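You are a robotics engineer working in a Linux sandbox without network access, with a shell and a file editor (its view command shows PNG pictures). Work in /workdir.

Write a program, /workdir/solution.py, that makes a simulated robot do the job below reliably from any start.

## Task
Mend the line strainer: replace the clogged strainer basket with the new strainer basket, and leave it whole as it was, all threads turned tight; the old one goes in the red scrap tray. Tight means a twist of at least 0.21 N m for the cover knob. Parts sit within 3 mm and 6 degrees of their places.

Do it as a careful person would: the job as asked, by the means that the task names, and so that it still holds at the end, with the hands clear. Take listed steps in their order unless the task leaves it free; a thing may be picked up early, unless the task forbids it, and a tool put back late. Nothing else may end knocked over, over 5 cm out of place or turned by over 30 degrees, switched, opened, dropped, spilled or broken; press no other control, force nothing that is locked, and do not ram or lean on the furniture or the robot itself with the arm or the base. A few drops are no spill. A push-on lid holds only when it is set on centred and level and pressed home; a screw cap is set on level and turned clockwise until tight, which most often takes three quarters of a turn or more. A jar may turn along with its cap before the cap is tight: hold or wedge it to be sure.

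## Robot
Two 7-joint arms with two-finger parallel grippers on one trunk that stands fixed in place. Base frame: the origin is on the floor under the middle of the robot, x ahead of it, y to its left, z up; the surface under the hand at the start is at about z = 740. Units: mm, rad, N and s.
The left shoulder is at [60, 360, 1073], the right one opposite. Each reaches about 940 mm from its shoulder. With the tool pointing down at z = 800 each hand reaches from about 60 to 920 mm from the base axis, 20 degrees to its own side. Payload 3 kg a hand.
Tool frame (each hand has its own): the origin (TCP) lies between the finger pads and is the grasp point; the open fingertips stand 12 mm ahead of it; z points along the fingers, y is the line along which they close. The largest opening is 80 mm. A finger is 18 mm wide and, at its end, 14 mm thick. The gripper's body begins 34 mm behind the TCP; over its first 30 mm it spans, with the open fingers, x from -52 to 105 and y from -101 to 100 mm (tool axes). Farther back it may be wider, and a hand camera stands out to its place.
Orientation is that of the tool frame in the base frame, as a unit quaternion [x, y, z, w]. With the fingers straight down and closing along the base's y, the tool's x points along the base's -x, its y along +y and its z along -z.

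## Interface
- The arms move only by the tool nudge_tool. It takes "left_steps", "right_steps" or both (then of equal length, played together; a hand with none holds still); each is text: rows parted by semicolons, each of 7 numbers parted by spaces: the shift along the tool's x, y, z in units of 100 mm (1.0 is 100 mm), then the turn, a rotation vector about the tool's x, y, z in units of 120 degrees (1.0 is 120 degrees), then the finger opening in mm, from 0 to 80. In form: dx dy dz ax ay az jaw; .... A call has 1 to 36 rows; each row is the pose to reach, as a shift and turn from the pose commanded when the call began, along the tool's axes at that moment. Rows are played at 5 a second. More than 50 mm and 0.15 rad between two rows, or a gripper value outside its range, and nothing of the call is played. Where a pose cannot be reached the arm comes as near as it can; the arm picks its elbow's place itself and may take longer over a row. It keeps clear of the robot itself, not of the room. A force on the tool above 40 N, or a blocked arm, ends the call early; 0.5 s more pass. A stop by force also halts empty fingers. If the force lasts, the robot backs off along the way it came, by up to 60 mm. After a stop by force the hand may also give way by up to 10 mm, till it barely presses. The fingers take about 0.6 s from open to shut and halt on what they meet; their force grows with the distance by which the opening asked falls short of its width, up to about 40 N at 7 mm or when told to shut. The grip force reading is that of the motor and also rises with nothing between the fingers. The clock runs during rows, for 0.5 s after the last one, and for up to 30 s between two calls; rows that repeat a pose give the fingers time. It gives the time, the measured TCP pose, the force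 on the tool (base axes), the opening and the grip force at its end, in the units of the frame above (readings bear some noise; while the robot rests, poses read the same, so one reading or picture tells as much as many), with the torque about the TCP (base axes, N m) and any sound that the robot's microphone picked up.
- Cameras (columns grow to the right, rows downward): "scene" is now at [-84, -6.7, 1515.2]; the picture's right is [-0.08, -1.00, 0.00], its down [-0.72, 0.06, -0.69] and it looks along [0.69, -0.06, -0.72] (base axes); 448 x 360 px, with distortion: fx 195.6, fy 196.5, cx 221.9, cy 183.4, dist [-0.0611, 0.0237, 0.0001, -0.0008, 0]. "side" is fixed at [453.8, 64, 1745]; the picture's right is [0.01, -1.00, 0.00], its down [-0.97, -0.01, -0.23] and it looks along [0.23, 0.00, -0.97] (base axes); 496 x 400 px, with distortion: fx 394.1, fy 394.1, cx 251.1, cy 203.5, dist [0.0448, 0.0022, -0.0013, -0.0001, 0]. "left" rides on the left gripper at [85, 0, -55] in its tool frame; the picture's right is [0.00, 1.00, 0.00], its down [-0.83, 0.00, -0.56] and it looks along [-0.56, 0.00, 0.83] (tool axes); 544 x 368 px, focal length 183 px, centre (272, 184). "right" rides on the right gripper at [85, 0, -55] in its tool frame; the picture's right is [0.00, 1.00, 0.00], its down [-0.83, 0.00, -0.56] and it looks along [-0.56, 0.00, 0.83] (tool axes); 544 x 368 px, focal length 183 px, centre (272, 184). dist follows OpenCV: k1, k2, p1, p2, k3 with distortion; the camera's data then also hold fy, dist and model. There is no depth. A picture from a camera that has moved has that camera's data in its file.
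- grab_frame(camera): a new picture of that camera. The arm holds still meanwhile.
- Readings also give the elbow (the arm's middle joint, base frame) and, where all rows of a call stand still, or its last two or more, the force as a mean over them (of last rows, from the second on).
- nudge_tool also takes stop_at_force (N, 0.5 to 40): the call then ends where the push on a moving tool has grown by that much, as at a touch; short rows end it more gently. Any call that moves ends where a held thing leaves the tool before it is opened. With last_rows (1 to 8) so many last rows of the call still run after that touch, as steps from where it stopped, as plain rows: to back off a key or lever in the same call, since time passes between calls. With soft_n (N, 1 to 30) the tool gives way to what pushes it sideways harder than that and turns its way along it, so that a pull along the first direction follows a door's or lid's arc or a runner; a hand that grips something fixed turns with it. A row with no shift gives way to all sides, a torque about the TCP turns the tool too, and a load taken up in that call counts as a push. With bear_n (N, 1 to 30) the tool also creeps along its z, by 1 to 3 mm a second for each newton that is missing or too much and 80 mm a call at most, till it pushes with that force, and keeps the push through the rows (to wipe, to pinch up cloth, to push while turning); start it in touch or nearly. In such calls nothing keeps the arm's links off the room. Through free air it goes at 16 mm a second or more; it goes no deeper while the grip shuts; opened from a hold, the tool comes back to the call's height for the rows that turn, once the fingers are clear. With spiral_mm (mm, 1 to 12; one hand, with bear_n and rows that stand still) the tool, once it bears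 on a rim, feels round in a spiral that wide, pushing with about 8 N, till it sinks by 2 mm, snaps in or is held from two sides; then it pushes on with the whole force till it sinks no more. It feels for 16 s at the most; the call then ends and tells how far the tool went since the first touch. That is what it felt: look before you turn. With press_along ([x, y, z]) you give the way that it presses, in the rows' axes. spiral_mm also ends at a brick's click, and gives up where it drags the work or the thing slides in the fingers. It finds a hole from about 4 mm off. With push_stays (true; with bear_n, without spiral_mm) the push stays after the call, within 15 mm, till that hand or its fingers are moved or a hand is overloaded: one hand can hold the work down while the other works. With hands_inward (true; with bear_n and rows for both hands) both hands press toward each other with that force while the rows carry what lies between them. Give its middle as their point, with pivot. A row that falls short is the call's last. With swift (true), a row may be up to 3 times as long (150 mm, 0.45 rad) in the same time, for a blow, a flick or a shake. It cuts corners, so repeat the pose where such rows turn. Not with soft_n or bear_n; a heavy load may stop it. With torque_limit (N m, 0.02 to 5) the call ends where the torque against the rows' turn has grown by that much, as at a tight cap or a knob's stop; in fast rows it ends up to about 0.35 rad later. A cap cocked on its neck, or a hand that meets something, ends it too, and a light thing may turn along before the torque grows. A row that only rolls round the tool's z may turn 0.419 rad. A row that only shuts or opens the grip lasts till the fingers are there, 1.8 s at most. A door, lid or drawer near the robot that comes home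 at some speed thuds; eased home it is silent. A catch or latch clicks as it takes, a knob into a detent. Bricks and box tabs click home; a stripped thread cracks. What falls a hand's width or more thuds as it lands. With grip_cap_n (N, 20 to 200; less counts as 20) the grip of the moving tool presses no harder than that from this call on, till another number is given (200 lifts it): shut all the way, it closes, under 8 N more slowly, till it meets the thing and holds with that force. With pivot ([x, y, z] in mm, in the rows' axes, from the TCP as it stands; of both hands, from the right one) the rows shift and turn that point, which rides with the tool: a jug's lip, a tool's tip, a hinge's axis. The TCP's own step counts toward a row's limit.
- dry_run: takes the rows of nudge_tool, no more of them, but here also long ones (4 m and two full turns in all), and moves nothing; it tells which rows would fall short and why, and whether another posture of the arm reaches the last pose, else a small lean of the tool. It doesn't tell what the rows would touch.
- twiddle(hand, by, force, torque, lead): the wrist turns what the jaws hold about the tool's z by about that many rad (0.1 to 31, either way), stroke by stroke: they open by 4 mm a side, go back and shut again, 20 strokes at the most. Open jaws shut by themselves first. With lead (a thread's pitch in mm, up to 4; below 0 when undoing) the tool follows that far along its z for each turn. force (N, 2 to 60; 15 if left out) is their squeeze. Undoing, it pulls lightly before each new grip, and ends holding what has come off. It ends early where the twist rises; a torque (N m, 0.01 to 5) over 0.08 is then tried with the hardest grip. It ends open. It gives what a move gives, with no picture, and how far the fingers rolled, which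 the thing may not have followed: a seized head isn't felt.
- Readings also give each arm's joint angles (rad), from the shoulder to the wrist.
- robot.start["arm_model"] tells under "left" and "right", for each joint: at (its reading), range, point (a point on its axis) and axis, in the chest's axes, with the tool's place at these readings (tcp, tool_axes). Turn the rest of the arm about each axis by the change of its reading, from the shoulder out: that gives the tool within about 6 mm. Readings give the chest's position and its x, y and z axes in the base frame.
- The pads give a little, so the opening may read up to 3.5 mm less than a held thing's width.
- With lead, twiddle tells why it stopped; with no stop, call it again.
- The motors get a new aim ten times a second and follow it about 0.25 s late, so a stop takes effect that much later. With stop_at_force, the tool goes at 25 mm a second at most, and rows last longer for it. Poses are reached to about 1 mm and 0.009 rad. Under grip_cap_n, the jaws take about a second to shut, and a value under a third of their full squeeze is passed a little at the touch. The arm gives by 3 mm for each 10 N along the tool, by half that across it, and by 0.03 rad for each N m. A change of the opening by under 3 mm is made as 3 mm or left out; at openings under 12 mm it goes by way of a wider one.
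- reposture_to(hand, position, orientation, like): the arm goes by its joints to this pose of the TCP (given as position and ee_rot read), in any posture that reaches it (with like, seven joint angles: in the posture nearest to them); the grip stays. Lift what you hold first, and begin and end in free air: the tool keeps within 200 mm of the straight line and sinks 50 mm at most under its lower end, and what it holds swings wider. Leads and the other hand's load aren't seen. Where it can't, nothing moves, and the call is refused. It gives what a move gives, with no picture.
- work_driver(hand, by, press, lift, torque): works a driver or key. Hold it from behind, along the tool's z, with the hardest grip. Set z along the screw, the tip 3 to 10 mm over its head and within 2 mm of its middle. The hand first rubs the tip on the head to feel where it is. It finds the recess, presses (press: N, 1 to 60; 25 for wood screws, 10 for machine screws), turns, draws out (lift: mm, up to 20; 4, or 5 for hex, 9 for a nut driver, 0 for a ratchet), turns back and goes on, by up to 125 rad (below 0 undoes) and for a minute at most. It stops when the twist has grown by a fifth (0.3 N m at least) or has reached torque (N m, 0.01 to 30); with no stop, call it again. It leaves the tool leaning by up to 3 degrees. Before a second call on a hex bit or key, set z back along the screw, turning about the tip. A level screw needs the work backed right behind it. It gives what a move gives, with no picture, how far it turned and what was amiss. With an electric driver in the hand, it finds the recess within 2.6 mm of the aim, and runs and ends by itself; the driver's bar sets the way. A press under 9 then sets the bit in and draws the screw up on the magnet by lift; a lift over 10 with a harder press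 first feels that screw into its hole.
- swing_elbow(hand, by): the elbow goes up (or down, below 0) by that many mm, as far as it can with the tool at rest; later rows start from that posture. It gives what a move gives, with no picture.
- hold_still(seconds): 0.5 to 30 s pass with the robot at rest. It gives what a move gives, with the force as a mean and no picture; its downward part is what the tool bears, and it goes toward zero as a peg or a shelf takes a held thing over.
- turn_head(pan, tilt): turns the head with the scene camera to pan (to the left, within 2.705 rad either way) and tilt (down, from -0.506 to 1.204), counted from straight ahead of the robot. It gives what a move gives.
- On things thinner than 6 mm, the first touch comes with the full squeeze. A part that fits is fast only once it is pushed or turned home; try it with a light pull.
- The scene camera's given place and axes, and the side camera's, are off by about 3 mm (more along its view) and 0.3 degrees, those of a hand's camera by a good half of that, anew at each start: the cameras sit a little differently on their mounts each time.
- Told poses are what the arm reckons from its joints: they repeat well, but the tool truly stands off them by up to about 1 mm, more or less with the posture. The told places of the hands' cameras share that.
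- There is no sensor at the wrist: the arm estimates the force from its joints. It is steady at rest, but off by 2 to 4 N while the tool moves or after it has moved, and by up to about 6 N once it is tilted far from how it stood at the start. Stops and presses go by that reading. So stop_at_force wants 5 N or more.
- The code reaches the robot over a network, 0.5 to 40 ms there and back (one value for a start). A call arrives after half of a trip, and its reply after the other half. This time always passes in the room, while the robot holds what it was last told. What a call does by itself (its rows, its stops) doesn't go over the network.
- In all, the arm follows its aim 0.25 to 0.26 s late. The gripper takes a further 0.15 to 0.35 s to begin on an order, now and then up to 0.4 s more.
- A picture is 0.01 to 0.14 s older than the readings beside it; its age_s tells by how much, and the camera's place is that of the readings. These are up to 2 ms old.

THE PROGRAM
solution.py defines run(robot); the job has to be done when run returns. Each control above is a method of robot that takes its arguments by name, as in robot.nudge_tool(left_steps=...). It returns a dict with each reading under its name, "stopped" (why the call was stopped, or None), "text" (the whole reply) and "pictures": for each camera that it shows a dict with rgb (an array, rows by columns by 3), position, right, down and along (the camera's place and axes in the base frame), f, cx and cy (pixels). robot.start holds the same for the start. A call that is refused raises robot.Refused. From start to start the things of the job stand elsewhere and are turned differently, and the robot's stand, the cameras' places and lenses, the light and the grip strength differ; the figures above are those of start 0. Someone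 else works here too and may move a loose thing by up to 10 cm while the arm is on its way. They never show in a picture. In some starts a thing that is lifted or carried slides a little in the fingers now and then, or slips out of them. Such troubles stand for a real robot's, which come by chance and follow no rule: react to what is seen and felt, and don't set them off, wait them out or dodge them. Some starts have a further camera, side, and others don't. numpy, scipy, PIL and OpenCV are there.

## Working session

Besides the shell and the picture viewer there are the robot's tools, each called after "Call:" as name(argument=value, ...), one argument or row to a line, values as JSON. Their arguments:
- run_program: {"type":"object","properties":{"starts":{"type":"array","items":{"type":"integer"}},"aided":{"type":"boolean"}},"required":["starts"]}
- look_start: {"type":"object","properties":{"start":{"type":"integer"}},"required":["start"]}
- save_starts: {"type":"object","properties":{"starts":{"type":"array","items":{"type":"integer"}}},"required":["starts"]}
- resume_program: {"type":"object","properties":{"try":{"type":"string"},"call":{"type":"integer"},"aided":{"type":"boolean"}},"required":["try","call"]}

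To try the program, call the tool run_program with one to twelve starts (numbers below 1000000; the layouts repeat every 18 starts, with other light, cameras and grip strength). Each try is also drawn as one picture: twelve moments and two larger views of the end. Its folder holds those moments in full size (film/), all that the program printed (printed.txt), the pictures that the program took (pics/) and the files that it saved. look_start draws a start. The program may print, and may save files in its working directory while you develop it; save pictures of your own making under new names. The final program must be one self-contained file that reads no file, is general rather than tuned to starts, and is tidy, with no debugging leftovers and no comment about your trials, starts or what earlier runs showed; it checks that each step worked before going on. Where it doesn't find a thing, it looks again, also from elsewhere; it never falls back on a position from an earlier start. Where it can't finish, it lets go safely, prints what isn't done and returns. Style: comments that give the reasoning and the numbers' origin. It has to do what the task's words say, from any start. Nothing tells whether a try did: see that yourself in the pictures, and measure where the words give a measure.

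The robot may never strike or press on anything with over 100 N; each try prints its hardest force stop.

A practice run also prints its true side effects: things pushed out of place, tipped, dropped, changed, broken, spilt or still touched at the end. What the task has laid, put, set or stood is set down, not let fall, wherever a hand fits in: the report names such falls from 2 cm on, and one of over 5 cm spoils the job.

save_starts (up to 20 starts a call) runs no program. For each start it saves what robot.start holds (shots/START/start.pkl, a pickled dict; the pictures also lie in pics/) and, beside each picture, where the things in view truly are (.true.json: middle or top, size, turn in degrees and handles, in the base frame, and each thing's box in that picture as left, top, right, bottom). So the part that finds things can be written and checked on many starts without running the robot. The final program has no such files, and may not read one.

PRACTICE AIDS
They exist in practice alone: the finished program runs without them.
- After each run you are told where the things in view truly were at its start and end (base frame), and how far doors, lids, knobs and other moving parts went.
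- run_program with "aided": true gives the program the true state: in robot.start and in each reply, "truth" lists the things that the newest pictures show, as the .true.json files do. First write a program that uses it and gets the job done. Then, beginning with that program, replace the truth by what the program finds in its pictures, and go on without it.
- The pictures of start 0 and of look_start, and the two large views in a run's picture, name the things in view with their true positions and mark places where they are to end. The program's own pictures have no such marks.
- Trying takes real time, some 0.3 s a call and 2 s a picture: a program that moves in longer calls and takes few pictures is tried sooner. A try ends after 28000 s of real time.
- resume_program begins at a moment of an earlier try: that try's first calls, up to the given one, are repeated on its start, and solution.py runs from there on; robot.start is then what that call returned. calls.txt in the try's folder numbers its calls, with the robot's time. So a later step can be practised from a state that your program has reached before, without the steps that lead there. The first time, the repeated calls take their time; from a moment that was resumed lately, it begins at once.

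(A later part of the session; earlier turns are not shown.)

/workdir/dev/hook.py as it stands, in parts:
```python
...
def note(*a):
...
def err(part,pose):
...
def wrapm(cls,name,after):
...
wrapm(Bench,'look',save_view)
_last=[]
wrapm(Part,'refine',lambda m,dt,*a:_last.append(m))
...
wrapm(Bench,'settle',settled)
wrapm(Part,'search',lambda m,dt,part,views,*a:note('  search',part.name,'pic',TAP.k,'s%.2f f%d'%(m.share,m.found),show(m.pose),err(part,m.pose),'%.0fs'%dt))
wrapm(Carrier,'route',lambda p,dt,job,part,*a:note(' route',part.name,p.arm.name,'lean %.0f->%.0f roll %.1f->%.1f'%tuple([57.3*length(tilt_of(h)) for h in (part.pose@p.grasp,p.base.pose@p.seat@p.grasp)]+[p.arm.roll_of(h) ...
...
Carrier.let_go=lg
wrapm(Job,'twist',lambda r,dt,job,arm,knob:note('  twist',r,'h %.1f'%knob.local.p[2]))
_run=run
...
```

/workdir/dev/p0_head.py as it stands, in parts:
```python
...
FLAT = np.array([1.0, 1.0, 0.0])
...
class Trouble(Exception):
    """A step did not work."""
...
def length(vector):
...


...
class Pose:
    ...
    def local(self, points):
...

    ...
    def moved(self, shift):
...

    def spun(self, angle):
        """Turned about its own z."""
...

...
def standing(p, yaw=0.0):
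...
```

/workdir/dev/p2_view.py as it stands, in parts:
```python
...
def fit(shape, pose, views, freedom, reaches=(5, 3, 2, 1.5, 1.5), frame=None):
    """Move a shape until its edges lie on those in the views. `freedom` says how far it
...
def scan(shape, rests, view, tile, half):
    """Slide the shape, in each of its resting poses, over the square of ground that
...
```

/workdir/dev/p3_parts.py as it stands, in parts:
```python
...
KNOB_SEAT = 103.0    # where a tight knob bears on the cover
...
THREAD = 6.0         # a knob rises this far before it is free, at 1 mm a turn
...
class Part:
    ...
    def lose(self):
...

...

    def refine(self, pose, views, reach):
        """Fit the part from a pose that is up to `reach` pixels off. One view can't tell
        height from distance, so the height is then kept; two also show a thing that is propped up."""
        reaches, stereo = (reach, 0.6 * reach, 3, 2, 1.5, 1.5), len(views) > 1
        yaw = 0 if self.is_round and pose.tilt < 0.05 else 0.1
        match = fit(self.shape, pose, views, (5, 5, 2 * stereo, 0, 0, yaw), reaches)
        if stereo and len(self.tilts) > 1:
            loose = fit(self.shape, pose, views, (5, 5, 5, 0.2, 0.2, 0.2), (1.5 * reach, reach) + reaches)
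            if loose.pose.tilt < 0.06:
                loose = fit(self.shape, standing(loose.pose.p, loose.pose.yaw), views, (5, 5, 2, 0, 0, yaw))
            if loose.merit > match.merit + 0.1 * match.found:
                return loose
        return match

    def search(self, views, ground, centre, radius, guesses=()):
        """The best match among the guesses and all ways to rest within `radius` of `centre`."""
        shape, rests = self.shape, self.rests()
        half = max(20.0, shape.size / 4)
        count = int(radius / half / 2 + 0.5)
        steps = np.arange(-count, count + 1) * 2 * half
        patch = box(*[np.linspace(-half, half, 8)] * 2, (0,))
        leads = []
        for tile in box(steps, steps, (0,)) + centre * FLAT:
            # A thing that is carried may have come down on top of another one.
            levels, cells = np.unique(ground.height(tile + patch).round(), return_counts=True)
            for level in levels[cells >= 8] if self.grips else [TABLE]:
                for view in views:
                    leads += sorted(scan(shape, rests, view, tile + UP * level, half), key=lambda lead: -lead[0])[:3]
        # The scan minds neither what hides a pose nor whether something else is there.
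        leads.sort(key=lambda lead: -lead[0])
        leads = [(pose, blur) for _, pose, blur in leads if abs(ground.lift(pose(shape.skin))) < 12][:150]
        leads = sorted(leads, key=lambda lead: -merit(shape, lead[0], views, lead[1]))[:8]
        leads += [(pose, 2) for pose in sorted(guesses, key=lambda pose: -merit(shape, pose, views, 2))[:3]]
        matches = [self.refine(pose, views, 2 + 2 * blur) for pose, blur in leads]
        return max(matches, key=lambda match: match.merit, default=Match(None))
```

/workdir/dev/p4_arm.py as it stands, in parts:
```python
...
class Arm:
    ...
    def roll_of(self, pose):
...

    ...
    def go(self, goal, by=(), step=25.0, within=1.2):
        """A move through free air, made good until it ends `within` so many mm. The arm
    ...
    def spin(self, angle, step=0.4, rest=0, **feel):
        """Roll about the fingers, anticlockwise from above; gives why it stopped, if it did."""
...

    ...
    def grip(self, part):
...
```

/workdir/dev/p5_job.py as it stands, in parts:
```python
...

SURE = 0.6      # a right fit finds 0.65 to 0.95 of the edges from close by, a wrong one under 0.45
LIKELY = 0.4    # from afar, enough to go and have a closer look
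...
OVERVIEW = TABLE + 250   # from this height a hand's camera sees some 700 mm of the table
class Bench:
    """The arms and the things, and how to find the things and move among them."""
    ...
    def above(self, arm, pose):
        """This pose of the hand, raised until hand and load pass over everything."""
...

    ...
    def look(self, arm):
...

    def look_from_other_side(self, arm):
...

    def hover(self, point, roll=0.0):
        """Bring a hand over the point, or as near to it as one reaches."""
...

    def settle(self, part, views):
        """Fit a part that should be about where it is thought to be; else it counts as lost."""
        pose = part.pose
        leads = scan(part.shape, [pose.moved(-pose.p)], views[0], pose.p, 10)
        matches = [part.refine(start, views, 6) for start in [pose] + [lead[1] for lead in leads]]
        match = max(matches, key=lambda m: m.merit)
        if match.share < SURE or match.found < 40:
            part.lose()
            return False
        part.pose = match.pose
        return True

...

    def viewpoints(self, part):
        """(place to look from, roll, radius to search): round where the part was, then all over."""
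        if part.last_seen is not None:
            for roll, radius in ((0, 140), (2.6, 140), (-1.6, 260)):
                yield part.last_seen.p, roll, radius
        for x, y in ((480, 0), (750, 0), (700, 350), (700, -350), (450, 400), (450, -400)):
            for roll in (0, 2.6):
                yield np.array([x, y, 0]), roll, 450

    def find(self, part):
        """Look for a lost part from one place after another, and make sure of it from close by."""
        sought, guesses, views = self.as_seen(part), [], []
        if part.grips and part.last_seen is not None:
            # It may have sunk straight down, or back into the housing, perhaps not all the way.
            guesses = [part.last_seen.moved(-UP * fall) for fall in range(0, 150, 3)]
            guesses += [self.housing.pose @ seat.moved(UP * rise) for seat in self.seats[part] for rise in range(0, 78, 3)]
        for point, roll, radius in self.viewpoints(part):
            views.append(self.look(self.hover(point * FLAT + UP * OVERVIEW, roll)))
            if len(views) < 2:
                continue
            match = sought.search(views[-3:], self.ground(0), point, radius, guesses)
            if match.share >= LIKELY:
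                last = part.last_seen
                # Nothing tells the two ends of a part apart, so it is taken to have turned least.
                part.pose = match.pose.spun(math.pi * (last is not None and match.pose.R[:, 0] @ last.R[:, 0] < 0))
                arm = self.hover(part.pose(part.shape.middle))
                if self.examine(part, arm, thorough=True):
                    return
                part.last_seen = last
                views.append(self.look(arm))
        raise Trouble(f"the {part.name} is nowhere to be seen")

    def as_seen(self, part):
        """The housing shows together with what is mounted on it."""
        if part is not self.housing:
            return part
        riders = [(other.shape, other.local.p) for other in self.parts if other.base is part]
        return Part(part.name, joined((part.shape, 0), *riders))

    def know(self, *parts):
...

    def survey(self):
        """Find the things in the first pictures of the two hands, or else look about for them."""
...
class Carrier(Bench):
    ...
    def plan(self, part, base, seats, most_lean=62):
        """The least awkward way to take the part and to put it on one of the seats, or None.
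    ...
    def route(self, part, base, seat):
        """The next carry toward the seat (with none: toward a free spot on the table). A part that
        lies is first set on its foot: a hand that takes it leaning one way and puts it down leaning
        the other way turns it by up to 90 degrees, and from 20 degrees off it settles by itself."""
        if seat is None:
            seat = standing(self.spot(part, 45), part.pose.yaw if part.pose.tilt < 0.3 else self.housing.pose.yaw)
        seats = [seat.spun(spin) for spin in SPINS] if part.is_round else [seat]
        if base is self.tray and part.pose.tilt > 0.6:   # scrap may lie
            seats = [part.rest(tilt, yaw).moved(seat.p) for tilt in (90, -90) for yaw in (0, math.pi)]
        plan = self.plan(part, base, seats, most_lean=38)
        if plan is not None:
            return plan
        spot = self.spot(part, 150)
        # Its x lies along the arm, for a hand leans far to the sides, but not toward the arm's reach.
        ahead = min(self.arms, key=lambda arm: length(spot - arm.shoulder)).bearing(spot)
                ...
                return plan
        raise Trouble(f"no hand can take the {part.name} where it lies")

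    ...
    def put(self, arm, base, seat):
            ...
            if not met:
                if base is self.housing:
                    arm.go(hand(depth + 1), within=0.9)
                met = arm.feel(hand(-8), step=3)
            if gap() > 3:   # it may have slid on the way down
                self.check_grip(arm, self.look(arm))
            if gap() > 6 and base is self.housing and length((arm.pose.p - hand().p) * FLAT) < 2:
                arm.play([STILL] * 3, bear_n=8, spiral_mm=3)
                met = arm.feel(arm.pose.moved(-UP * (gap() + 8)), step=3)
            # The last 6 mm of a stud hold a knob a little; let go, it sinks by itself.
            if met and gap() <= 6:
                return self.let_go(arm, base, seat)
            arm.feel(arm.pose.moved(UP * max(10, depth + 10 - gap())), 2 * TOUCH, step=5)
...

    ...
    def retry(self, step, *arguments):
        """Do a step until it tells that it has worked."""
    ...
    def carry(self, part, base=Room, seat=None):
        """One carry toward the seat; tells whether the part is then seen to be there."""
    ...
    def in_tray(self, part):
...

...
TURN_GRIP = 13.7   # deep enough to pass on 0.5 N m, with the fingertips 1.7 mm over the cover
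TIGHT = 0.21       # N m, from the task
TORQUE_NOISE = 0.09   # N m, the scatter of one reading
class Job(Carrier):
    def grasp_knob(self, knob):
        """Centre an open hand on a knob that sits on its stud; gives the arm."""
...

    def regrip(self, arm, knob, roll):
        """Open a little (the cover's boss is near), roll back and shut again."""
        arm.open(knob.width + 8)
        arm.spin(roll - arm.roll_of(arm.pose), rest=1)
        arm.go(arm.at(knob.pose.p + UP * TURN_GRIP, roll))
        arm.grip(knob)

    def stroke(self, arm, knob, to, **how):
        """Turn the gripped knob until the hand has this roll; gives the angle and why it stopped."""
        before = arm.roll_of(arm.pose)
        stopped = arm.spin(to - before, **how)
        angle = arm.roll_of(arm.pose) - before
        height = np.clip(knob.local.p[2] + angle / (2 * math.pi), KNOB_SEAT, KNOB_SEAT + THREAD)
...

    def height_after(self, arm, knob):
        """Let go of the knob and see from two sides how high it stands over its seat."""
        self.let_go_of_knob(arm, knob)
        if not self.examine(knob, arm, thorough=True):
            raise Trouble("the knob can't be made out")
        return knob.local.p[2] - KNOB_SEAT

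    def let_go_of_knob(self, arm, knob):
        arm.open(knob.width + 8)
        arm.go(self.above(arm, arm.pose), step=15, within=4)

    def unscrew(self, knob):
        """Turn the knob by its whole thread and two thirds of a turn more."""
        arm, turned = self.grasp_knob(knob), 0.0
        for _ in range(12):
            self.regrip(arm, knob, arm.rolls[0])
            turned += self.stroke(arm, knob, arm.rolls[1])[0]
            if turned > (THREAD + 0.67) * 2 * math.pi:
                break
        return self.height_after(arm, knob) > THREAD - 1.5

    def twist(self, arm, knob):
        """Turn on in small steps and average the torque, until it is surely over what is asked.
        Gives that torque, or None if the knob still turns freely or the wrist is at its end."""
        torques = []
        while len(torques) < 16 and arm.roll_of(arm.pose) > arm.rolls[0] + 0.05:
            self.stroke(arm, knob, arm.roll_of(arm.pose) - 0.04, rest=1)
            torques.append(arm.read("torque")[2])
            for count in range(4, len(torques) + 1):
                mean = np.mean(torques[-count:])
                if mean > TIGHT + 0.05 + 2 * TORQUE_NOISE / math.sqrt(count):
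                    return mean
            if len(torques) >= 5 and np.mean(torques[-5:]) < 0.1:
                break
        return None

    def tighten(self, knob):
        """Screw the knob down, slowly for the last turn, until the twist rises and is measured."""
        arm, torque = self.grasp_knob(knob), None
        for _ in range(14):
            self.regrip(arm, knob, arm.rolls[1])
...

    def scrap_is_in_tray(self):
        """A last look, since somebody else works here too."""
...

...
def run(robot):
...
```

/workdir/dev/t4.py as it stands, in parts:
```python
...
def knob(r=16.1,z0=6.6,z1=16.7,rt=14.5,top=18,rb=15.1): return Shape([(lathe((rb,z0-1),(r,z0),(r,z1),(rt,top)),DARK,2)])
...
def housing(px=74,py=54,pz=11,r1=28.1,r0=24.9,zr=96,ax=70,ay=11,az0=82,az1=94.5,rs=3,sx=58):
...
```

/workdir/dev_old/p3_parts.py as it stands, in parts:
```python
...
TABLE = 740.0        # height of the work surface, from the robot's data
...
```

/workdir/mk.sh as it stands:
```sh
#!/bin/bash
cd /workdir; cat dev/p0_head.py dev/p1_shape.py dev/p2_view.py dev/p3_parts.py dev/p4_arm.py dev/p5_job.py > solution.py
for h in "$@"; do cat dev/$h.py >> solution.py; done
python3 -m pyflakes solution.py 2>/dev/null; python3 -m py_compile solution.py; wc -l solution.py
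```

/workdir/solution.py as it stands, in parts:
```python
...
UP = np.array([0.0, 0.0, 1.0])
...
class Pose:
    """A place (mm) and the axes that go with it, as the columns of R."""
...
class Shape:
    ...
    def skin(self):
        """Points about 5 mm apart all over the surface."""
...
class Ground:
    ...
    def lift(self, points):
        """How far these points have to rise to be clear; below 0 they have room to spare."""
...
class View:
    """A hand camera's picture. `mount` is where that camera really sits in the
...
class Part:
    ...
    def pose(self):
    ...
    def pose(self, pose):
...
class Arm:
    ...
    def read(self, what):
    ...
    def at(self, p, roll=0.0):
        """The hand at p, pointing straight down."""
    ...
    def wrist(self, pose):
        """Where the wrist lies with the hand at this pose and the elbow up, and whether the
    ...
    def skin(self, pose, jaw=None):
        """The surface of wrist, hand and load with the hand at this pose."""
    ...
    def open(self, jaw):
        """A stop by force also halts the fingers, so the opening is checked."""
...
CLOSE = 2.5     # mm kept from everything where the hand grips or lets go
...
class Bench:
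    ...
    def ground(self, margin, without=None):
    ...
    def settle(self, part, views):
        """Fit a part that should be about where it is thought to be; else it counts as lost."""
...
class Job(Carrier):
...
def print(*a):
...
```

```bash
cd /workdir && ./mk.sh && cat > dev/ld.py <<'E'
import pickle,sys,time,glob,os
exec(open('/workdir/solution.py').read())
np.set_printoptions(precision=1,suppress=True,linewidth=180)
class R: pass
def job_for(start):
    r=R(); r.start=pickle.load(open(f'/workdir/shots/{start%18}/start.pkl','rb')); return Job(r)
def load(j,run,k,set_poses=True):
    d=pickle.load(open(f'/workdir/runs/{run}/{k:03d}.pkl','rb'))
    if set_poses:
        for p,q in zip(j.parts,d['poses']):
            p.base=Room; p.local=q and Pose(*q)
    v=View(d['picture'],d['tcp'],d['jaw'],Pose(*d['mount']),j.parts); v.d=d
    return v
def show(p): return 'None' if p is None else '%s y%.1f t%.1f'%(p.p,57.3*p.yaw,57.3*p.tilt)
E
cat > /tmp/a.py <<'E'
exec(open('/workdir/dev/ld.py').read())
j=job_for(11); a=load(j,'017_start11',59); b=load(j,'017_start11',60)
for p in j.parts: print(p.name,show(p.pose))
k=j.knobs[0]; print(j.settle(k,[a,b]),show(k.pose))
g=j.ground(CLOSE,k); arm=j.arms[0]
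for h in (15,18,25,40):
    hand=arm.at(k.pose.p+UP*h); print(h,arm.wrist(hand),g.lift(arm.skin(hand,k.jaw)))
E
python3 /tmp/a.py
```

```text
1310 solution.py
housing [718.9  48.4 738.8] y89.0 t0.0
scrap tray [ 707.  -134.1  740. ] y84.5 t0.0
leaflet [965.4  72.3 740. ] y108.5 t0.0
cover [717.9  49.6 834.8] y89.0 t0.0
knob [760.9 222.2 743.8] y3.3 t32.8
knob [718.2  -9.2 841.8] y89.0 t0.0
clogged basket [ 707.2 -135.1  744. ] y84.5 t0.0
new basket [717.8  47.7 760.8] y-91.0 t0.0
True [760.3 226.  739.6] y6.5 t12.1
15 (array([673.9, 242.6, 961.6]), True) 32.67676224766694
18 (array([673.9, 242.6, 964.6]), True) 29.676762247666943
25 (array([673.9, 242.6, 971.6]), True) 22.676762247666943
40 (array([673.9, 242.6, 986.6]), True) 7.676762247666943
```

```bash
cd /workdir && for s in 3; do awk '$1>=262 && $1<=303' runs/017_start$s/log.txt | grep -v '^   ' | sed -E 's/ p\[[^]]*\]//; s/ q\[[^]]*, ([-0-9.]+)\]/ q\1/' | cut -c1-150; done; grep -i -A12 "knob" runs/017_start3/printed.txt | head -30
```

```text
262 t500.7 l r15  F[-1.7, 2.0, 1.7] T[-0.38, -0.11, 0.0] w38.8 q1.82 
263 t501.8 l r3  F[-1.6, 1.1, 1.2] T[-0.22, -0.17, 0.13] w38.8 q1.82 
264 t502.9 l r1  F[-3.1, 1.2, 3.0] T[-0.19, -0.21, 0.12] w30.7 q1.82 
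265 t510.8 l r33 torq=0.3 F[-4.7, 0.6, 1.6] T[-0.4, -0.06, 0.09] w30.4 q-2.94 
266 t511.7 l r2  F[-3.2, 0.4, 1.0] T[-0.35, 0.07, 0.13] w30.4 q-2.98 
267 t512.6 l r2  F[-4.2, 1.0, -0.8] T[-0.27, -0.04, 0.06] w30.4 q-3.02 
268 t513.5 l r2  F[-3.6, 1.3, 0.8] T[-0.13, 0.03, 0.14] w30.4 q-3.06 
269 t514.4 l r2  F[-4.7, 1.5, 1.3] T[-0.12, -0.05, 0.15] w30.4 q-3.09 
270 t515.3 l r2  F[-5.3, 0.7, 1.1] T[-0.06, -0.12, 0.22] w30.4 q-3.13 
271 t516.2 l r2  F[-5.9, 0.3, 0.2] T[-0.06, -0.01, 0.19] w30.4 q-3.17 
272 t517.9 l r2  F[-2.6, -0.7, 0.1] T[0.05, -0.05, 0.12] w30.4 q-3.21 
273 t519.7 l r1  F[-1.1, -0.2, 1.3] T[0.05, -0.01, 0.24] w38.4 q-3.2 
274 t523.2 l r15  F[-1.4, -0.6, -0.3] T[-0.1, -0.33, 0.09] w38.4 q1.83 
275 t524.3 l r3  F[-1.2, -1.2, -0.6] T[-0.06, -0.25, 0.18] w38.4 q1.81 
276 t525.4 l r1  F[-2.4, -0.5, -0.5] T[-0.08, -0.17, 0.16] w31.0 q1.81 
277 t533.2 l r32 torq=0.3 F[-1.9, -3.8, -1.4] T[-0.03, -0.01, 0.02] w31.0 q-2.94 
278 t534.1 l r2  F[-6.0, -1.1, -1.9] T[-0.02, -0.29, 0.03] w31.0 q-2.98 
279 t535.0 l r2  F[-4.8, 0.3, -1.3] T[-0.15, -0.02, -0.02] w31.0 q-3.02 
280 t536.1 l r2  F[-4.3, -0.3, -0.6] T[-0.16, -0.09, 0.08] w31.0 q-3.05 
281 t537.0 l r2  F[-6.2, 0.7, -1.0] T[-0.08, -0.34, 0.03] w31.0 q-3.09 
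282 t537.9 l r2  F[-5.8, 1.1, -0.7] T[-0.01, -0.19, 0.11] w31.0 q-3.13 
283 t540.2 l r1  F[-1.1, 0.6, -0.5] T[-0.11, -0.16, 0.08] w39.1 q-3.13 
284 t543.7 l r15  F[-1.8, 0.7, -0.7] T[-0.1, -0.18, 0.12] w39.1 q1.81 
285 t544.8 l r3  F[-1.6, 1.1, -0.2] T[-0.1, -0.22, 0.17] w39.1 q1.83 
286 t545.9 l r1  F[-4.8, 2.0, 1.8] T[-0.14, -0.26, 0.15] w31.3 q1.83 
287 t547.1 l r33 torq=0.3 F[-3.1, 1.8, 1.1] T[-0.33, -0.56, -0.04] w31.3 q1.49 stopped in row 4 (left hand): the torque grew by the amount asked; the 
288 t548.0 l r2  F[-3.5, 0.2, 0.8] T[0.07, -0.03, 0.14] w31.3 q1.47 
289 t548.9 l r2  F[0.7, -1.0, 0.2] T[-0.04, -0.22, 0.28] w31.3 q1.43 
290 t549.8 l r2  F[0.2, -1.0, -0.8] T[-0.06, -0.34, 0.19] w31.3 q1.39 
291 t550.7 l r2  F[-2.8, -0.3, -0.6] T[0.11, -0.02, 0.2] w31.0 q1.36 
292 t551.6 l r2  F[1.5, -1.0, -1.8] T[0.12, 0.11, 0.09] w31.0 q1.32 
293 t552.5 l r2  F[-2.7, 0.1, -0.3] T[0.22, 0.05, 0.0] w30.7 q1.28 
294 t553.4 l r2  F[-3.5, 1.2, 1.0] T[-0.13, -0.49, 0.07] w30.4 q1.24 
295 t554.3 l r2  F[0.3, -1.5, 0.1] T[0.36, 0.07, 0.2] w30.4 q1.21 
296 t555.2 l r2  F[-4.1, 0.9, 2.7] T[0.08, 0.03, 0.44] w30.4 q1.18 
297 t556.1 l r2  F[-0.5, -1.1, 1.6] T[0.3, 0.2, 0.35] w30.4 q1.14 
298 t557.0 l r2  F[0.5, -0.4, 2.9] T[0.21, 0.16, 0.3] w30.4 q1.1 
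299 t557.9 l r2  F[3.0, -1.2, 1.1] T[0.14, -0.12, 0.45] w30.4 q1.07 
300 t559.3 l r1  F[-1.1, -0.7, 1.9] T[0.01, -0.18, 0.07] w38.4 q1.06 
301 t560.9 l r5  F[-1.3, 0.3, 0.2] T[0.02, -0.1, 0.05] w38.4 q1.06 
303 t567.3 l r29  F[-0.6, 0.2, -1.4] T[-0.13, -0.11, 0.19] w38.4 q-1.87 
```

```bash
cd /workdir && cp -r dev dev_bak1 && python3 - <<'E'
import re
def sub(f,a,b):
    s=open(f).read(); assert s.count(a)==1,(f,s.count(a),a[:60]); open(f,'w').write(s.replace(a,b))
def between(f,a,b,new):
    s=open(f).read(); i=s.index(a); j=s.index(b,i); open(f,'w').write(s[:i]+new+s[j:])
P3='dev/p3_parts.py'; P5='dev/p5_job.py'
between(P3,'    def refine(self','    def search(self','''    def refine(self, pose, views, reach):
        """Fit the part from a pose that is up to `reach` pixels off. One view can't tell
        height from distance, so the height is then kept; two also show a thing that is propped up."""
        reaches = (reach, 0.6 * reach, 3, 2, 1.5, 1.5)
        stereo = len(views) > 1 and bool(self.grips)

        def at_its_tilt(start):
            yaw = 0 if self.is_round and start.tilt < 0.01 else 0.1
            return fit(self.shape, start, views, (5, 5, 2 * stereo, 0, 0, yaw), reaches)

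        matches = [at_its_tilt(pose)]
        if stereo:
            matches.append(fit(self.shape, pose, views, (5, 5, 5, 0.2, 0.2, 0.2), (1.5 * reach, reach) + reaches))
            loose, top = matches[-1].pose, UP * self.shape.high[2] * 0.7
            if loose.tilt < 0.35:
                matches.append(at_its_tilt(standing(loose(top) - top, loose.yaw)))
        # A tilt lets any shape meet a few more edges, so it has to be clearly better to be believed.
        for match in matches:
            resting = min(abs(match.pose.tilt - math.radians(tilt)) for tilt in self.tilts) < 0.01
            match.merit -= match.found * (0.08 * (match.pose.tilt > 0.01) + 0.12 * (not resting))
        return max(matches, key=lambda match: match.merit)

''')
sub(P5,'SURE = 0.6      # a right fit finds 0.65 to 0.95 of the edges from close by, a wrong one under 0.45',
       'SURE = 0.5      # a right fit finds 0.55 to 0.95 of the edges from close by, a wrong one under 0.45')
between(P5,'    def settle(self','    def viewpoints(self','''    def accept(self, part, match):
        """Take a sure match for the part's pose. Over one of its seats it rides on the housing."""
        if match.share < SURE or match.found < 25:   # of a basket in the housing some 40 samples show
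            return False
        mounted = self.housing.pose and match.pose.tilt < 0.1 and any(
            length((self.housing.pose(seat.p) - match.pose.p) * FLAT) < 4 for seat in self.seats.get(part, ()))
        part.base = self.housing if mounted else Room
        part.pose = match.pose
        return True

    def settle(self, part, views):
        """Fit a part that should be about where it is thought to be; else it counts as lost."""
        sought, pose = self.as_seen(part), part.pose
        part.lose()
        leads = scan(sought.shape, [pose.moved(-pose.p)], views[0], pose.p, 10)
        matches = [sought.refine(start, views, 6) for start in [pose] + [lead[1] for lead in leads]]
        return self.accept(part, max(matches, key=lambda match: match.merit))

    def examine(self, part, arm, thorough=False):
        """Look at a part from close above it; tells whether it is there."""
        views = [self.look(arm)]
        if thorough or part.pose.tilt > 0.05:
            views.append(self.look_from_other_side(arm))
        if part.base is self.housing and not self.settle(self.housing, views):
            return False
        return self.settle(part, views)

''')
between(P5,'        sought, guesses, views = self.as_seen(part)','    def as_seen(self','''        sought, last, guesses, views = self.as_seen(part), part.last_seen, [], []
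        if part.grips and last is not None:
            # It may have sunk straight down, or back into the housing, perhaps not all the way.
            guesses = [last.moved(-UP * fall) for fall in range(0, 150, 3)]
            guesses += [self.housing.pose @ seat.moved(UP * rise) for seat in self.seats[part] for rise in range(-6, 78, 3)]
        for point, roll, radius in self.viewpoints(part):
            views.append(self.look(self.hover(point * FLAT + UP * OVERVIEW, roll)))
            if len(views) < 2:
                continue
            match = sought.search(views[-3:], self.ground(0), point, radius, guesses)
            if match.share >= LIKELY:
                part.pose = match.pose   # for now, so that the hand keeps clear of it
                middle = part.pose(part.shape.middle)
                arm = self.hover(middle)
                views += [self.look(arm), self.look_from_other_side(arm)]
                part.local = None
                match = sought.search(views[-2:], self.ground(0), middle, 0, [match.pose] + guesses)
                # Nothing tells the two ends of a part apart, so it is taken to have turned least.
                if last is not None and match.pose.R[:, 0] @ last.R[:, 0] < 0:
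                    match.pose = match.pose.spun(math.pi)
                if self.accept(part, match):
                    return
        raise Trouble(f"the {part.name} is nowhere to be seen")

''')
sub(P5,'''        raise Trouble(f"no hand can take the {part.name} where it lies")''','''        part.lose()
        raise Trouble(f"no hand can take the {part.name} where it lies")''')
sub(P5,'''        if base is self.housing:
            # The task allows 3 mm; the seats leave the parts less play than that.
            return length(part.local.p - seat.p) < 2.5 and part.pose.tilt < 0.05
        return base is Room or self.in_tray(part)
''','''        if base is self.housing:
            return self.sits(part, seat)
        return base is Room or self.in_tray(part)

    def sits(self, part, seat):
        """The task allows 3 mm and 6 degrees; the seats leave the parts less play than that."""
        if part.base is not self.housing or part.pose.tilt > 0.05:
            return False
        off = part.local.p - seat.p
        return length(off * FLAT) < 2.5 and off[2] < 2.5
''')
between(P5,'    def height_after(self','    def scrap_is_in_tray','''    def height_after(self, arm, knob):
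        """Let go of the knob and see from two sides how high it stands over its seat (to 1.5 mm)."""
        arm.open(knob.width + 8)
        arm.go(self.above(arm, arm.pose), step=15, within=4)
        if not self.examine(knob, arm, thorough=True):
            raise Trouble("the knob can't be made out")
        return knob.pose.p[2] - TABLE - KNOB_SEAT

    def unscrew(self, knob):
        """Turn the knob by its whole thread and two thirds of a turn more."""
        arm, turned = self.grasp_knob(knob), 0.0
        for _ in range(12):
            self.regrip(arm, knob, arm.rolls[0])
            turned += self.stroke(arm, knob, arm.rolls[1])[0]
            if turned > (THREAD + 0.67) * 2 * math.pi:
                break
        return self.height_after(arm, knob) > THREAD / 2

    def twist(self, arm, knob, zero):
        """Turn on in small steps and average the torque, until it is surely over what is asked.
        Gives that torque, or None if the knob still turns freely or the wrist is at its end."""
        torques = []
        while len(torques) < 20 and arm.roll_of(arm.pose) > arm.rolls[0] + 0.05:
            self.stroke(arm, knob, arm.roll_of(arm.pose) - 0.04, rest=1)
            torques.append(arm.read("torque")[2] - zero)
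            for count in range(4, len(torques) + 1):
                mean = np.mean(torques[-count:])
                if mean > TIGHT + 0.03 + 2 * TORQUE_NOISE / math.sqrt(count):
                    return mean
            if len(torques) >= 8 and np.mean(torques[-5:]) < 0.05:
                break
        return None

    def tighten(self, knob):
        """Screw the knob down, slowly for the last turn, until the twist rises and is measured."""
        arm, torque, zeros = self.grasp_knob(knob), None, []
        for _ in range(14):
            zeros += self.regrip(arm, knob, arm.rolls[1])
            near = knob.local.p[2] < KNOB_SEAT + 1.8
            _, stopped = self.stroke(arm, knob, arm.rolls[0] + 0.3 * near, step=0.16 if near else 0.4, torque_limit=0.3)
            if stopped or arm.read("torque")[2] - np.mean(zeros) > TIGHT:
                torque = self.twist(arm, knob, np.mean(zeros))
            if torque:
                break
        if self.height_after(arm, knob) > THREAD / 2:   # the thread hasn't caught, or has caught askew
            self.retry(self.take_off, knob)
            return False
        if torque:
            print(f"A knob is tight at {torque:.2f} N m.")
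        return bool(torque)

    def take_off(self, knob):
        self.know(knob)
        if knob.base is self.housing and not self.unscrew(knob):
            return False
        return self.carry(knob)

    def fasten(self, knob, stud):
        self.know(knob)
        return (self.sits(knob, stud) or self.carry(knob, self.housing, stud)) and self.tighten(knob)

''')
between(P5,'    def regrip(self','    def stroke(self','''    def regrip(self, arm, knob, roll):
        """Open a little (the cover's boss is near), roll back and shut again. Gives the
        torque readings meanwhile: they show the reading's zero, which is up to 0.15 N m off."""
        arm.open(knob.width + 8)
        zeros = [arm.read("torque")[2]]
        arm.spin(roll - arm.roll_of(arm.pose), rest=1)
        arm.go(arm.at(knob.pose.p + UP * TURN_GRIP, roll))
        zeros.append(arm.read("torque")[2])
        arm.grip(knob)
        return zeros + [arm.read("torque")[2]]

''')
E
./mk.sh; cat > /tmp/a.py <<'E'
exec(open('/workdir/dev/ld.py').read())
import cProfile,pstats
j=job_for(11); a=load(j,'017_start11',59); b=load(j,'017_start11',60)
k=j.knobs[0]; p0=k.pose; print(j.settle(k,[a,b]),show(k.pose))
k.local=None; t=time.time(); m=k.search([a,b],j.ground(0),p0.p,0,[p0]); print(m.share,m.found,show(m.pose),time.time()-t)
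a=load(j,'017_start11',31); b=load(j,'017_start11',32)
k=j.new; print(show(k.pose)); print(j.settle(k,[a,b]),show(k.pose))
j=job_for(3); cProfile.run('j.survey()','/tmp/prof'); pstats.Stats('/tmp/prof').sort_stats('cumtime').print_stats(14)
E
python3 /tmp/a.py | cut -c1-150
```

```text
1328 solution.py
True [760.4 228.4 739.2] y6.5 t0.0
1.0 108 [760.4 228.4 739.2] y6.5 t0.0 1.0414376258850098
[724.8  52.7 765. ] y-88.1 t5.0
True [718.9  49.1 762. ] y-91.1 t0.0
Fri Dec 25 16:39:50 2026    /tmp/prof

         13460008 function calls (13452296 primitive calls) in 36.458 seconds

   Ordered by: cumulative time
   List reduced from 255 to 14 due to restriction <14>

   ncalls  tottime  percall  cumtime  percall filename:lineno(function)
        1    0.000    0.000   36.458   36.458 {built-in method builtins.exec}
        1    0.000    0.000   36.458   36.458 <string>:1(<module>)
        1    0.000    0.000   36.458   36.458 <string>:919(survey)
        4    0.025    0.006   36.385    9.096 <string>:555(search)
     1448    1.501    0.001   32.419    0.022 <string>:415(scan)
    10455    3.603    0.000   25.823    0.002 <string>:135(edges)
    14563    7.890    0.001   13.470    0.001 <string>:112(free_share)
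    10141    0.828    0.000    7.650    0.001 <string>:298(support)
   548568    5.428    0.000    5.428    0.000 {method 'reduce' of 'numpy.ufunc' objects}
   119716    3.040    0.000    4.544    0.000 <string>:241(project)
   211724    0.094    0.000    2.670    0.000 {method 'min' of 'numpy.ndarray' objects}
    30423    2.639    0.000    2.639    0.000 <string>:301(<genexpr>)
      978    0.005    0.000    2.558    0.003 {built-in method builtins.sum}
```

```bash
cd /workdir && cat > dev/ed.py <<'E'
def sub(f,a,b):
    s=open(f).read(); assert s.count(a)==1,(f,s.count(a),a[:60]); open(f,'w').write(s.replace(a,b))
def between(f,a,b,new):
    s=open(f).read(); assert s.count(a)==1,(f,s.count(a),a[:60]); i=s.index(a); j=s.index(b,i); open(f,'w').write(s[:i]+new+s[j:])
P0,P1,P2,P3,P4,P5=['/workdir/dev/'+n+'.py' for n in 'p0_head p1_shape p2_view p3_parts p4_arm p5_job'.split()]
E
python3 - <<'E'
exec(open('/workdir/dev/ed.py').read())
sub(P5,'''            _, stopped = self.stroke(arm, knob, arm.rolls[0] + 0.3 * near, step=0.16 if near else 0.4, torque_limit=0.3)
            if stopped or arm.read("torque")[2] - np.mean(zeros) > TIGHT:
                torque = self.twist(arm, knob, np.mean(zeros))
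''','''            torque = self.twist(arm, knob, np.mean(zeros)) if near else None
            # A torque limit under 0.25 N m is set off by the noise alone.
            if not torque and self.stroke(arm, knob, arm.rolls[0], step=0.16 if near else 0.4, torque_limit=0.3)[1]:
                torque = self.twist(arm, knob, np.mean(zeros))
''')
sub(P5,'if len(torques) >= 8 and np.mean(torques[-5:]) < 0.05:','if len(torques) >= 5 and np.mean(torques[-5:]) < 0.05:')
sub(P5,'''        if base is self.housing:
            return self.sits(part, seat)
        return base is Room or self.in_tray(part)
''','''        if base is not self.housing:
            return base is Room or self.in_tray(part)
        if self.sits(part, seat):
            part.local = plan.seat   # which holds it more closely than one picture tells
            return True
        return False
''')
H='/workdir/dev/hook.py'
between(H,'_last=[]','wrapm(Part,\'search\'','''_acc=Bench.accept
def acc(job,part,m):
    r=_acc(job,part,m); note('  accept',part.name,'pic',TAP.k,r,'s%.2f f%d'%(m.share,m.found),show(m.pose),err(part,m.pose)); return r
Bench.accept=acc
''')
sub(H,"wrapm(Job,'twist',lambda r,dt,job,arm,knob:note('  twist',r,'h %.1f'%knob.local.p[2]))","wrapm(Job,'twist',lambda r,dt,job,arm,knob,z:note('  twist',r,'zero %.2f h %.1f'%(z,knob.local.p[2])))")
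E
./mk.sh hook; grep -l "left the tool\|slip" runs/01[2-4]*/printed.txt runs/01[2-4]*/log.txt 2>/dev/null | head -20
```

```text
1396 solution.py
runs/014_start11/printed.txt
runs/014_start12/printed.txt
runs/014_start15/printed.txt
runs/014_start18/printed.txt
runs/014_start21/printed.txt
runs/014_start11/log.txt
runs/014_start12/log.txt
runs/014_start15/log.txt
runs/014_start18/log.txt
runs/014_start21/log.txt
```

Call:
run_program(
  starts=[1,11,12,15,18,21],
  aided=true,
)

```text
start 1: the program ran to its end; ended at 714 s after 378 calls; force stops 0; side effects: none; picture: runs/018_start1/film.png
truly, at the start (base frame, mm): new strainer basket middle [541.0, 130.0, 789.0], turned 115.0 degrees; strainer cover middle [720.0, 100.0, 853.0], turned -90.0 degrees; cover knob middle [720.0, 158.0, 852.0], turned -90.0 degrees; cover knob middle [720.0, 42.0, 852.0], turned -90.0 degrees; red scrap tray top [610.0, -143.0, 744.0], turned -117.0 degrees; red scrap tray middle [610.0, -143.0, 755.0], turned -117.0 degrees; strainer housing middle [720.0, 100.0, 799.0], turned -90.0 degrees
truly, at the end (base frame, mm): new strainer basket middle [719.0, 101.0, 811.0], turned 129.0 degrees; strainer cover middle [720.0, 100.0, 853.0], turned -91.0 degrees; cover knob middle [720.0, 158.0, 852.0], turned -160.0 degrees; cover knob middle [719.0, 42.0, 852.0], turned -165.0 degrees; clogged strainer basket middle [609.0, -141.0, 793.0], turned -118.0 degrees; red scrap tray top [610.0, -143.0, 744.0], turned -117.0 degrees; red scrap tray middle [610.0, -143.0, 755.0], turned -117.0 degrees

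start 11: the program ran to its end; ended at 904 s after 445 calls; force stops 0; side effects: none; picture: runs/018_start11/film.png
truly, at the start (base frame, mm): new strainer basket middle [588.0, 53.0, 789.0], turned 5.0 degrees; strainer cover middle [720.0, 50.0, 853.0], turned -90.0 degrees; cover knob middle [720.0, 108.0, 852.0], turned -90.0 degrees; cover knob middle [720.0, -8.0, 852.0], turned -90.0 degrees; red scrap tray top [708.0, -135.0, 744.0], turned -96.0 degrees; red scrap tray middle [708.0, -135.0, 755.0], turned -96.0 degrees; strainer housing middle [720.0, 50.0, 799.0], turned -90.0 degrees
truly, at the end (base frame, mm): new strainer basket middle [718.0, 49.0, 811.0], turned -10.0 degrees; strainer cover middle [719.0, 49.0, 853.0], turned -91.0 degrees; cover knob middle [719.0, 108.0, 852.0], turned -169.0 degrees; cover knob middle [719.0, -8.0, 852.0], turned 179.0 degrees; clogged strainer basket middle [708.0, -134.0, 793.0], turned -100.0 degrees; red scrap tray top [708.0, -135.0, 744.0], turned -96.0 degrees
[176] Trying again: the clogged basket doesn't come free

start 12: the program ran to its end; ended at 1604 s after 571 calls; force stops 1, the hardest at 40 N; side effects: none; picture: runs/018_start12/film.png
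truly, at the start (base frame, mm): new strainer basket middle [649.0, 59.0, 789.0], turned -154.0 degrees; strainer cover middle [770.0, 100.0, 853.0], turned -90.0 degrees; cover knob middle [770.0, 158.0, 852.0], turned -90.0 degrees; cover knob middle [770.0, 42.0, 852.0], turned -90.0 degrees; red scrap tray top [854.0, -129.0, 744.0], turned -101.0 degrees; red scrap tray middle [854.0, -129.0, 755.0], turned -101.0 degrees
truly, at the end (base frame, mm): new strainer basket middle [649.0, 59.0, 789.0], turned -154.0 degrees; strainer cover middle [789.0, 84.0, 853.0], turned -89.0 degrees; cover knob middle [769.0, 240.0, 749.0], turned -152.0 degrees; cover knob middle [789.0, 25.0, 853.0], turned -90.0 degrees; red scrap tray top [854.0, -129.0, 744.0], turned -101.0 degrees
[90] Trying again: the fingers missed the knob
[135] Trying again: the knob isn't where it was seen
[189] Trying again: the knob isn't where it was seen
[243] Trying again: the knob isn't where it was seen
[297] Trying again: the knob isn't where it was seen
[351] Trying again: the knob isn't where it was seen
[405] Trying again: the knob isn't where it was seen
[459] Trying again: the knob isn't where it was seen
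[513] Trying again: the knob isn't where it was seen
[567] Trying again: the knob isn't where it was seen
[569] Giving up: it didn't work in 10 tries. Not done: take off the second knob; take off the cover; put the clogged basket in the scrap tray; put the new basket in the housing; put the cover back; screw the second knob tight; screw the first knob tight; see that the clogged basket is still in the tray.

start 15: the program ran to its end; ended at 872 s after 440 calls; force stops 0; side effects: none; picture: runs/018_start15/film.png
truly, at the start (base frame, mm): new strainer basket middle [618.0, 11.0, 789.0], turned -114.0 degrees; strainer cover middle [720.0, 0.0, 853.0], turned -90.0 degrees; cover knob middle [720.0, 58.0, 852.0], turned -90.0 degrees; cover knob middle [720.0, -58.0, 852.0], turned -90.0 degrees; red scrap tray top [717.0, -205.0, 744.0], turned -72.0 degrees; red scrap tray middle [717.0, -205.0, 755.0], turned -72.0 degrees; strainer housing middle [720.0, 0.0, 799.0], turned -90.0 degrees
truly, at the end (base frame, mm): new strainer basket middle [719.0, -1.0, 811.0], turned -114.0 degrees; strainer cover middle [720.0, 0.0, 853.0], turned -91.0 degrees; cover knob middle [720.0, 58.0, 852.0], turned -161.0 degrees; cover knob middle [719.0, -58.0, 852.0], turned -165.0 degrees; clogged strainer basket middle [714.0, -206.0, 793.0], turned -106.0 degrees; red scrap tray top [717.0, -205.0, 744.0], turned -72.0 degrees; red scrap tray middle [717.0, -205.0, 755.0], turned -72.0 degrees
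[166] Trying again: the clogged basket slipped out of the fingers

start 18: the program ran to its end; ended at 774 s after 390 calls; force stops 0; side effects: none; picture: runs/018_start18/film.png
truly, at the start (base frame, mm): new strainer basket middle [595.0, 159.0, 789.0], turned 168.0 degrees; strainer cover middle [720.0, 50.0, 853.0], turned -90.0 degrees; cover knob middle [720.0, 108.0, 852.0], turned -90.0 degrees; cover knob middle [720.0, -8.0, 852.0], turned -90.0 degrees; red scrap tray top [704.0, -138.0, 744.0], turned -111.0 degrees; red scrap tray middle [704.0, -138.0, 755.0], turned -111.0 degrees; strainer housing middle [720.0, 50.0, 799.0], turned -90.0 degrees
truly, at the end (base frame, mm): new strainer basket middle [716.0, 52.0, 811.0], turned 154.0 degrees; strainer cover middle [717.0, 51.0, 853.0], turned -89.0 degrees; cover knob middle [716.0, 109.0, 852.0], turned 143.0 degrees; cover knob middle [718.0, -7.0, 852.0], turned -176.0 degrees; clogged strainer basket middle [704.0, -138.0, 793.0], turned -96.0 degrees; red scrap tray top [704.0, -138.0, 744.0], turned -111.0 degrees

start 21: the program ran to its end; ended at 814 s after 421 calls; force stops 0; side effects: none; picture: runs/018_start21/film.png
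truly, at the start (base frame, mm): new strainer basket middle [843.0, 272.0, 789.0], turned 7.0 degrees; strainer cover middle [720.0, 50.0, 853.0], turned -90.0 degrees; cover knob middle [720.0, 108.0, 852.0], turned -90.0 degrees; cover knob middle [720.0, -8.0, 852.0], turned -90.0 degrees; red scrap tray top [614.0, -164.0, 744.0], turned -87.0 degrees; red scrap tray middle [614.0, -164.0, 755.0], turned -87.0 degrees; strainer housing middle [720.0, 50.0, 799.0], turned -90.0 degrees
truly, at the end (base frame, mm): new strainer basket middle [719.0, 50.0, 811.0], turned -22.0 degrees; strainer cover middle [720.0, 50.0, 853.0], turned -90.0 degrees; cover knob middle [719.0, 108.0, 852.0], turned -160.0 degrees; cover knob middle [720.0, -8.0, 852.0], turned -162.0 degrees; clogged strainer basket middle [612.0, -164.0, 793.0], turned -101.0 degrees; red scrap tray top [614.0, -164.0, 744.0], turned -87.0 degrees; red scrap tray middle [614.0, -164.0, 755.0], turned -87.0 degrees
[158] Trying again: the clogged basket slipped out of the fingers
```

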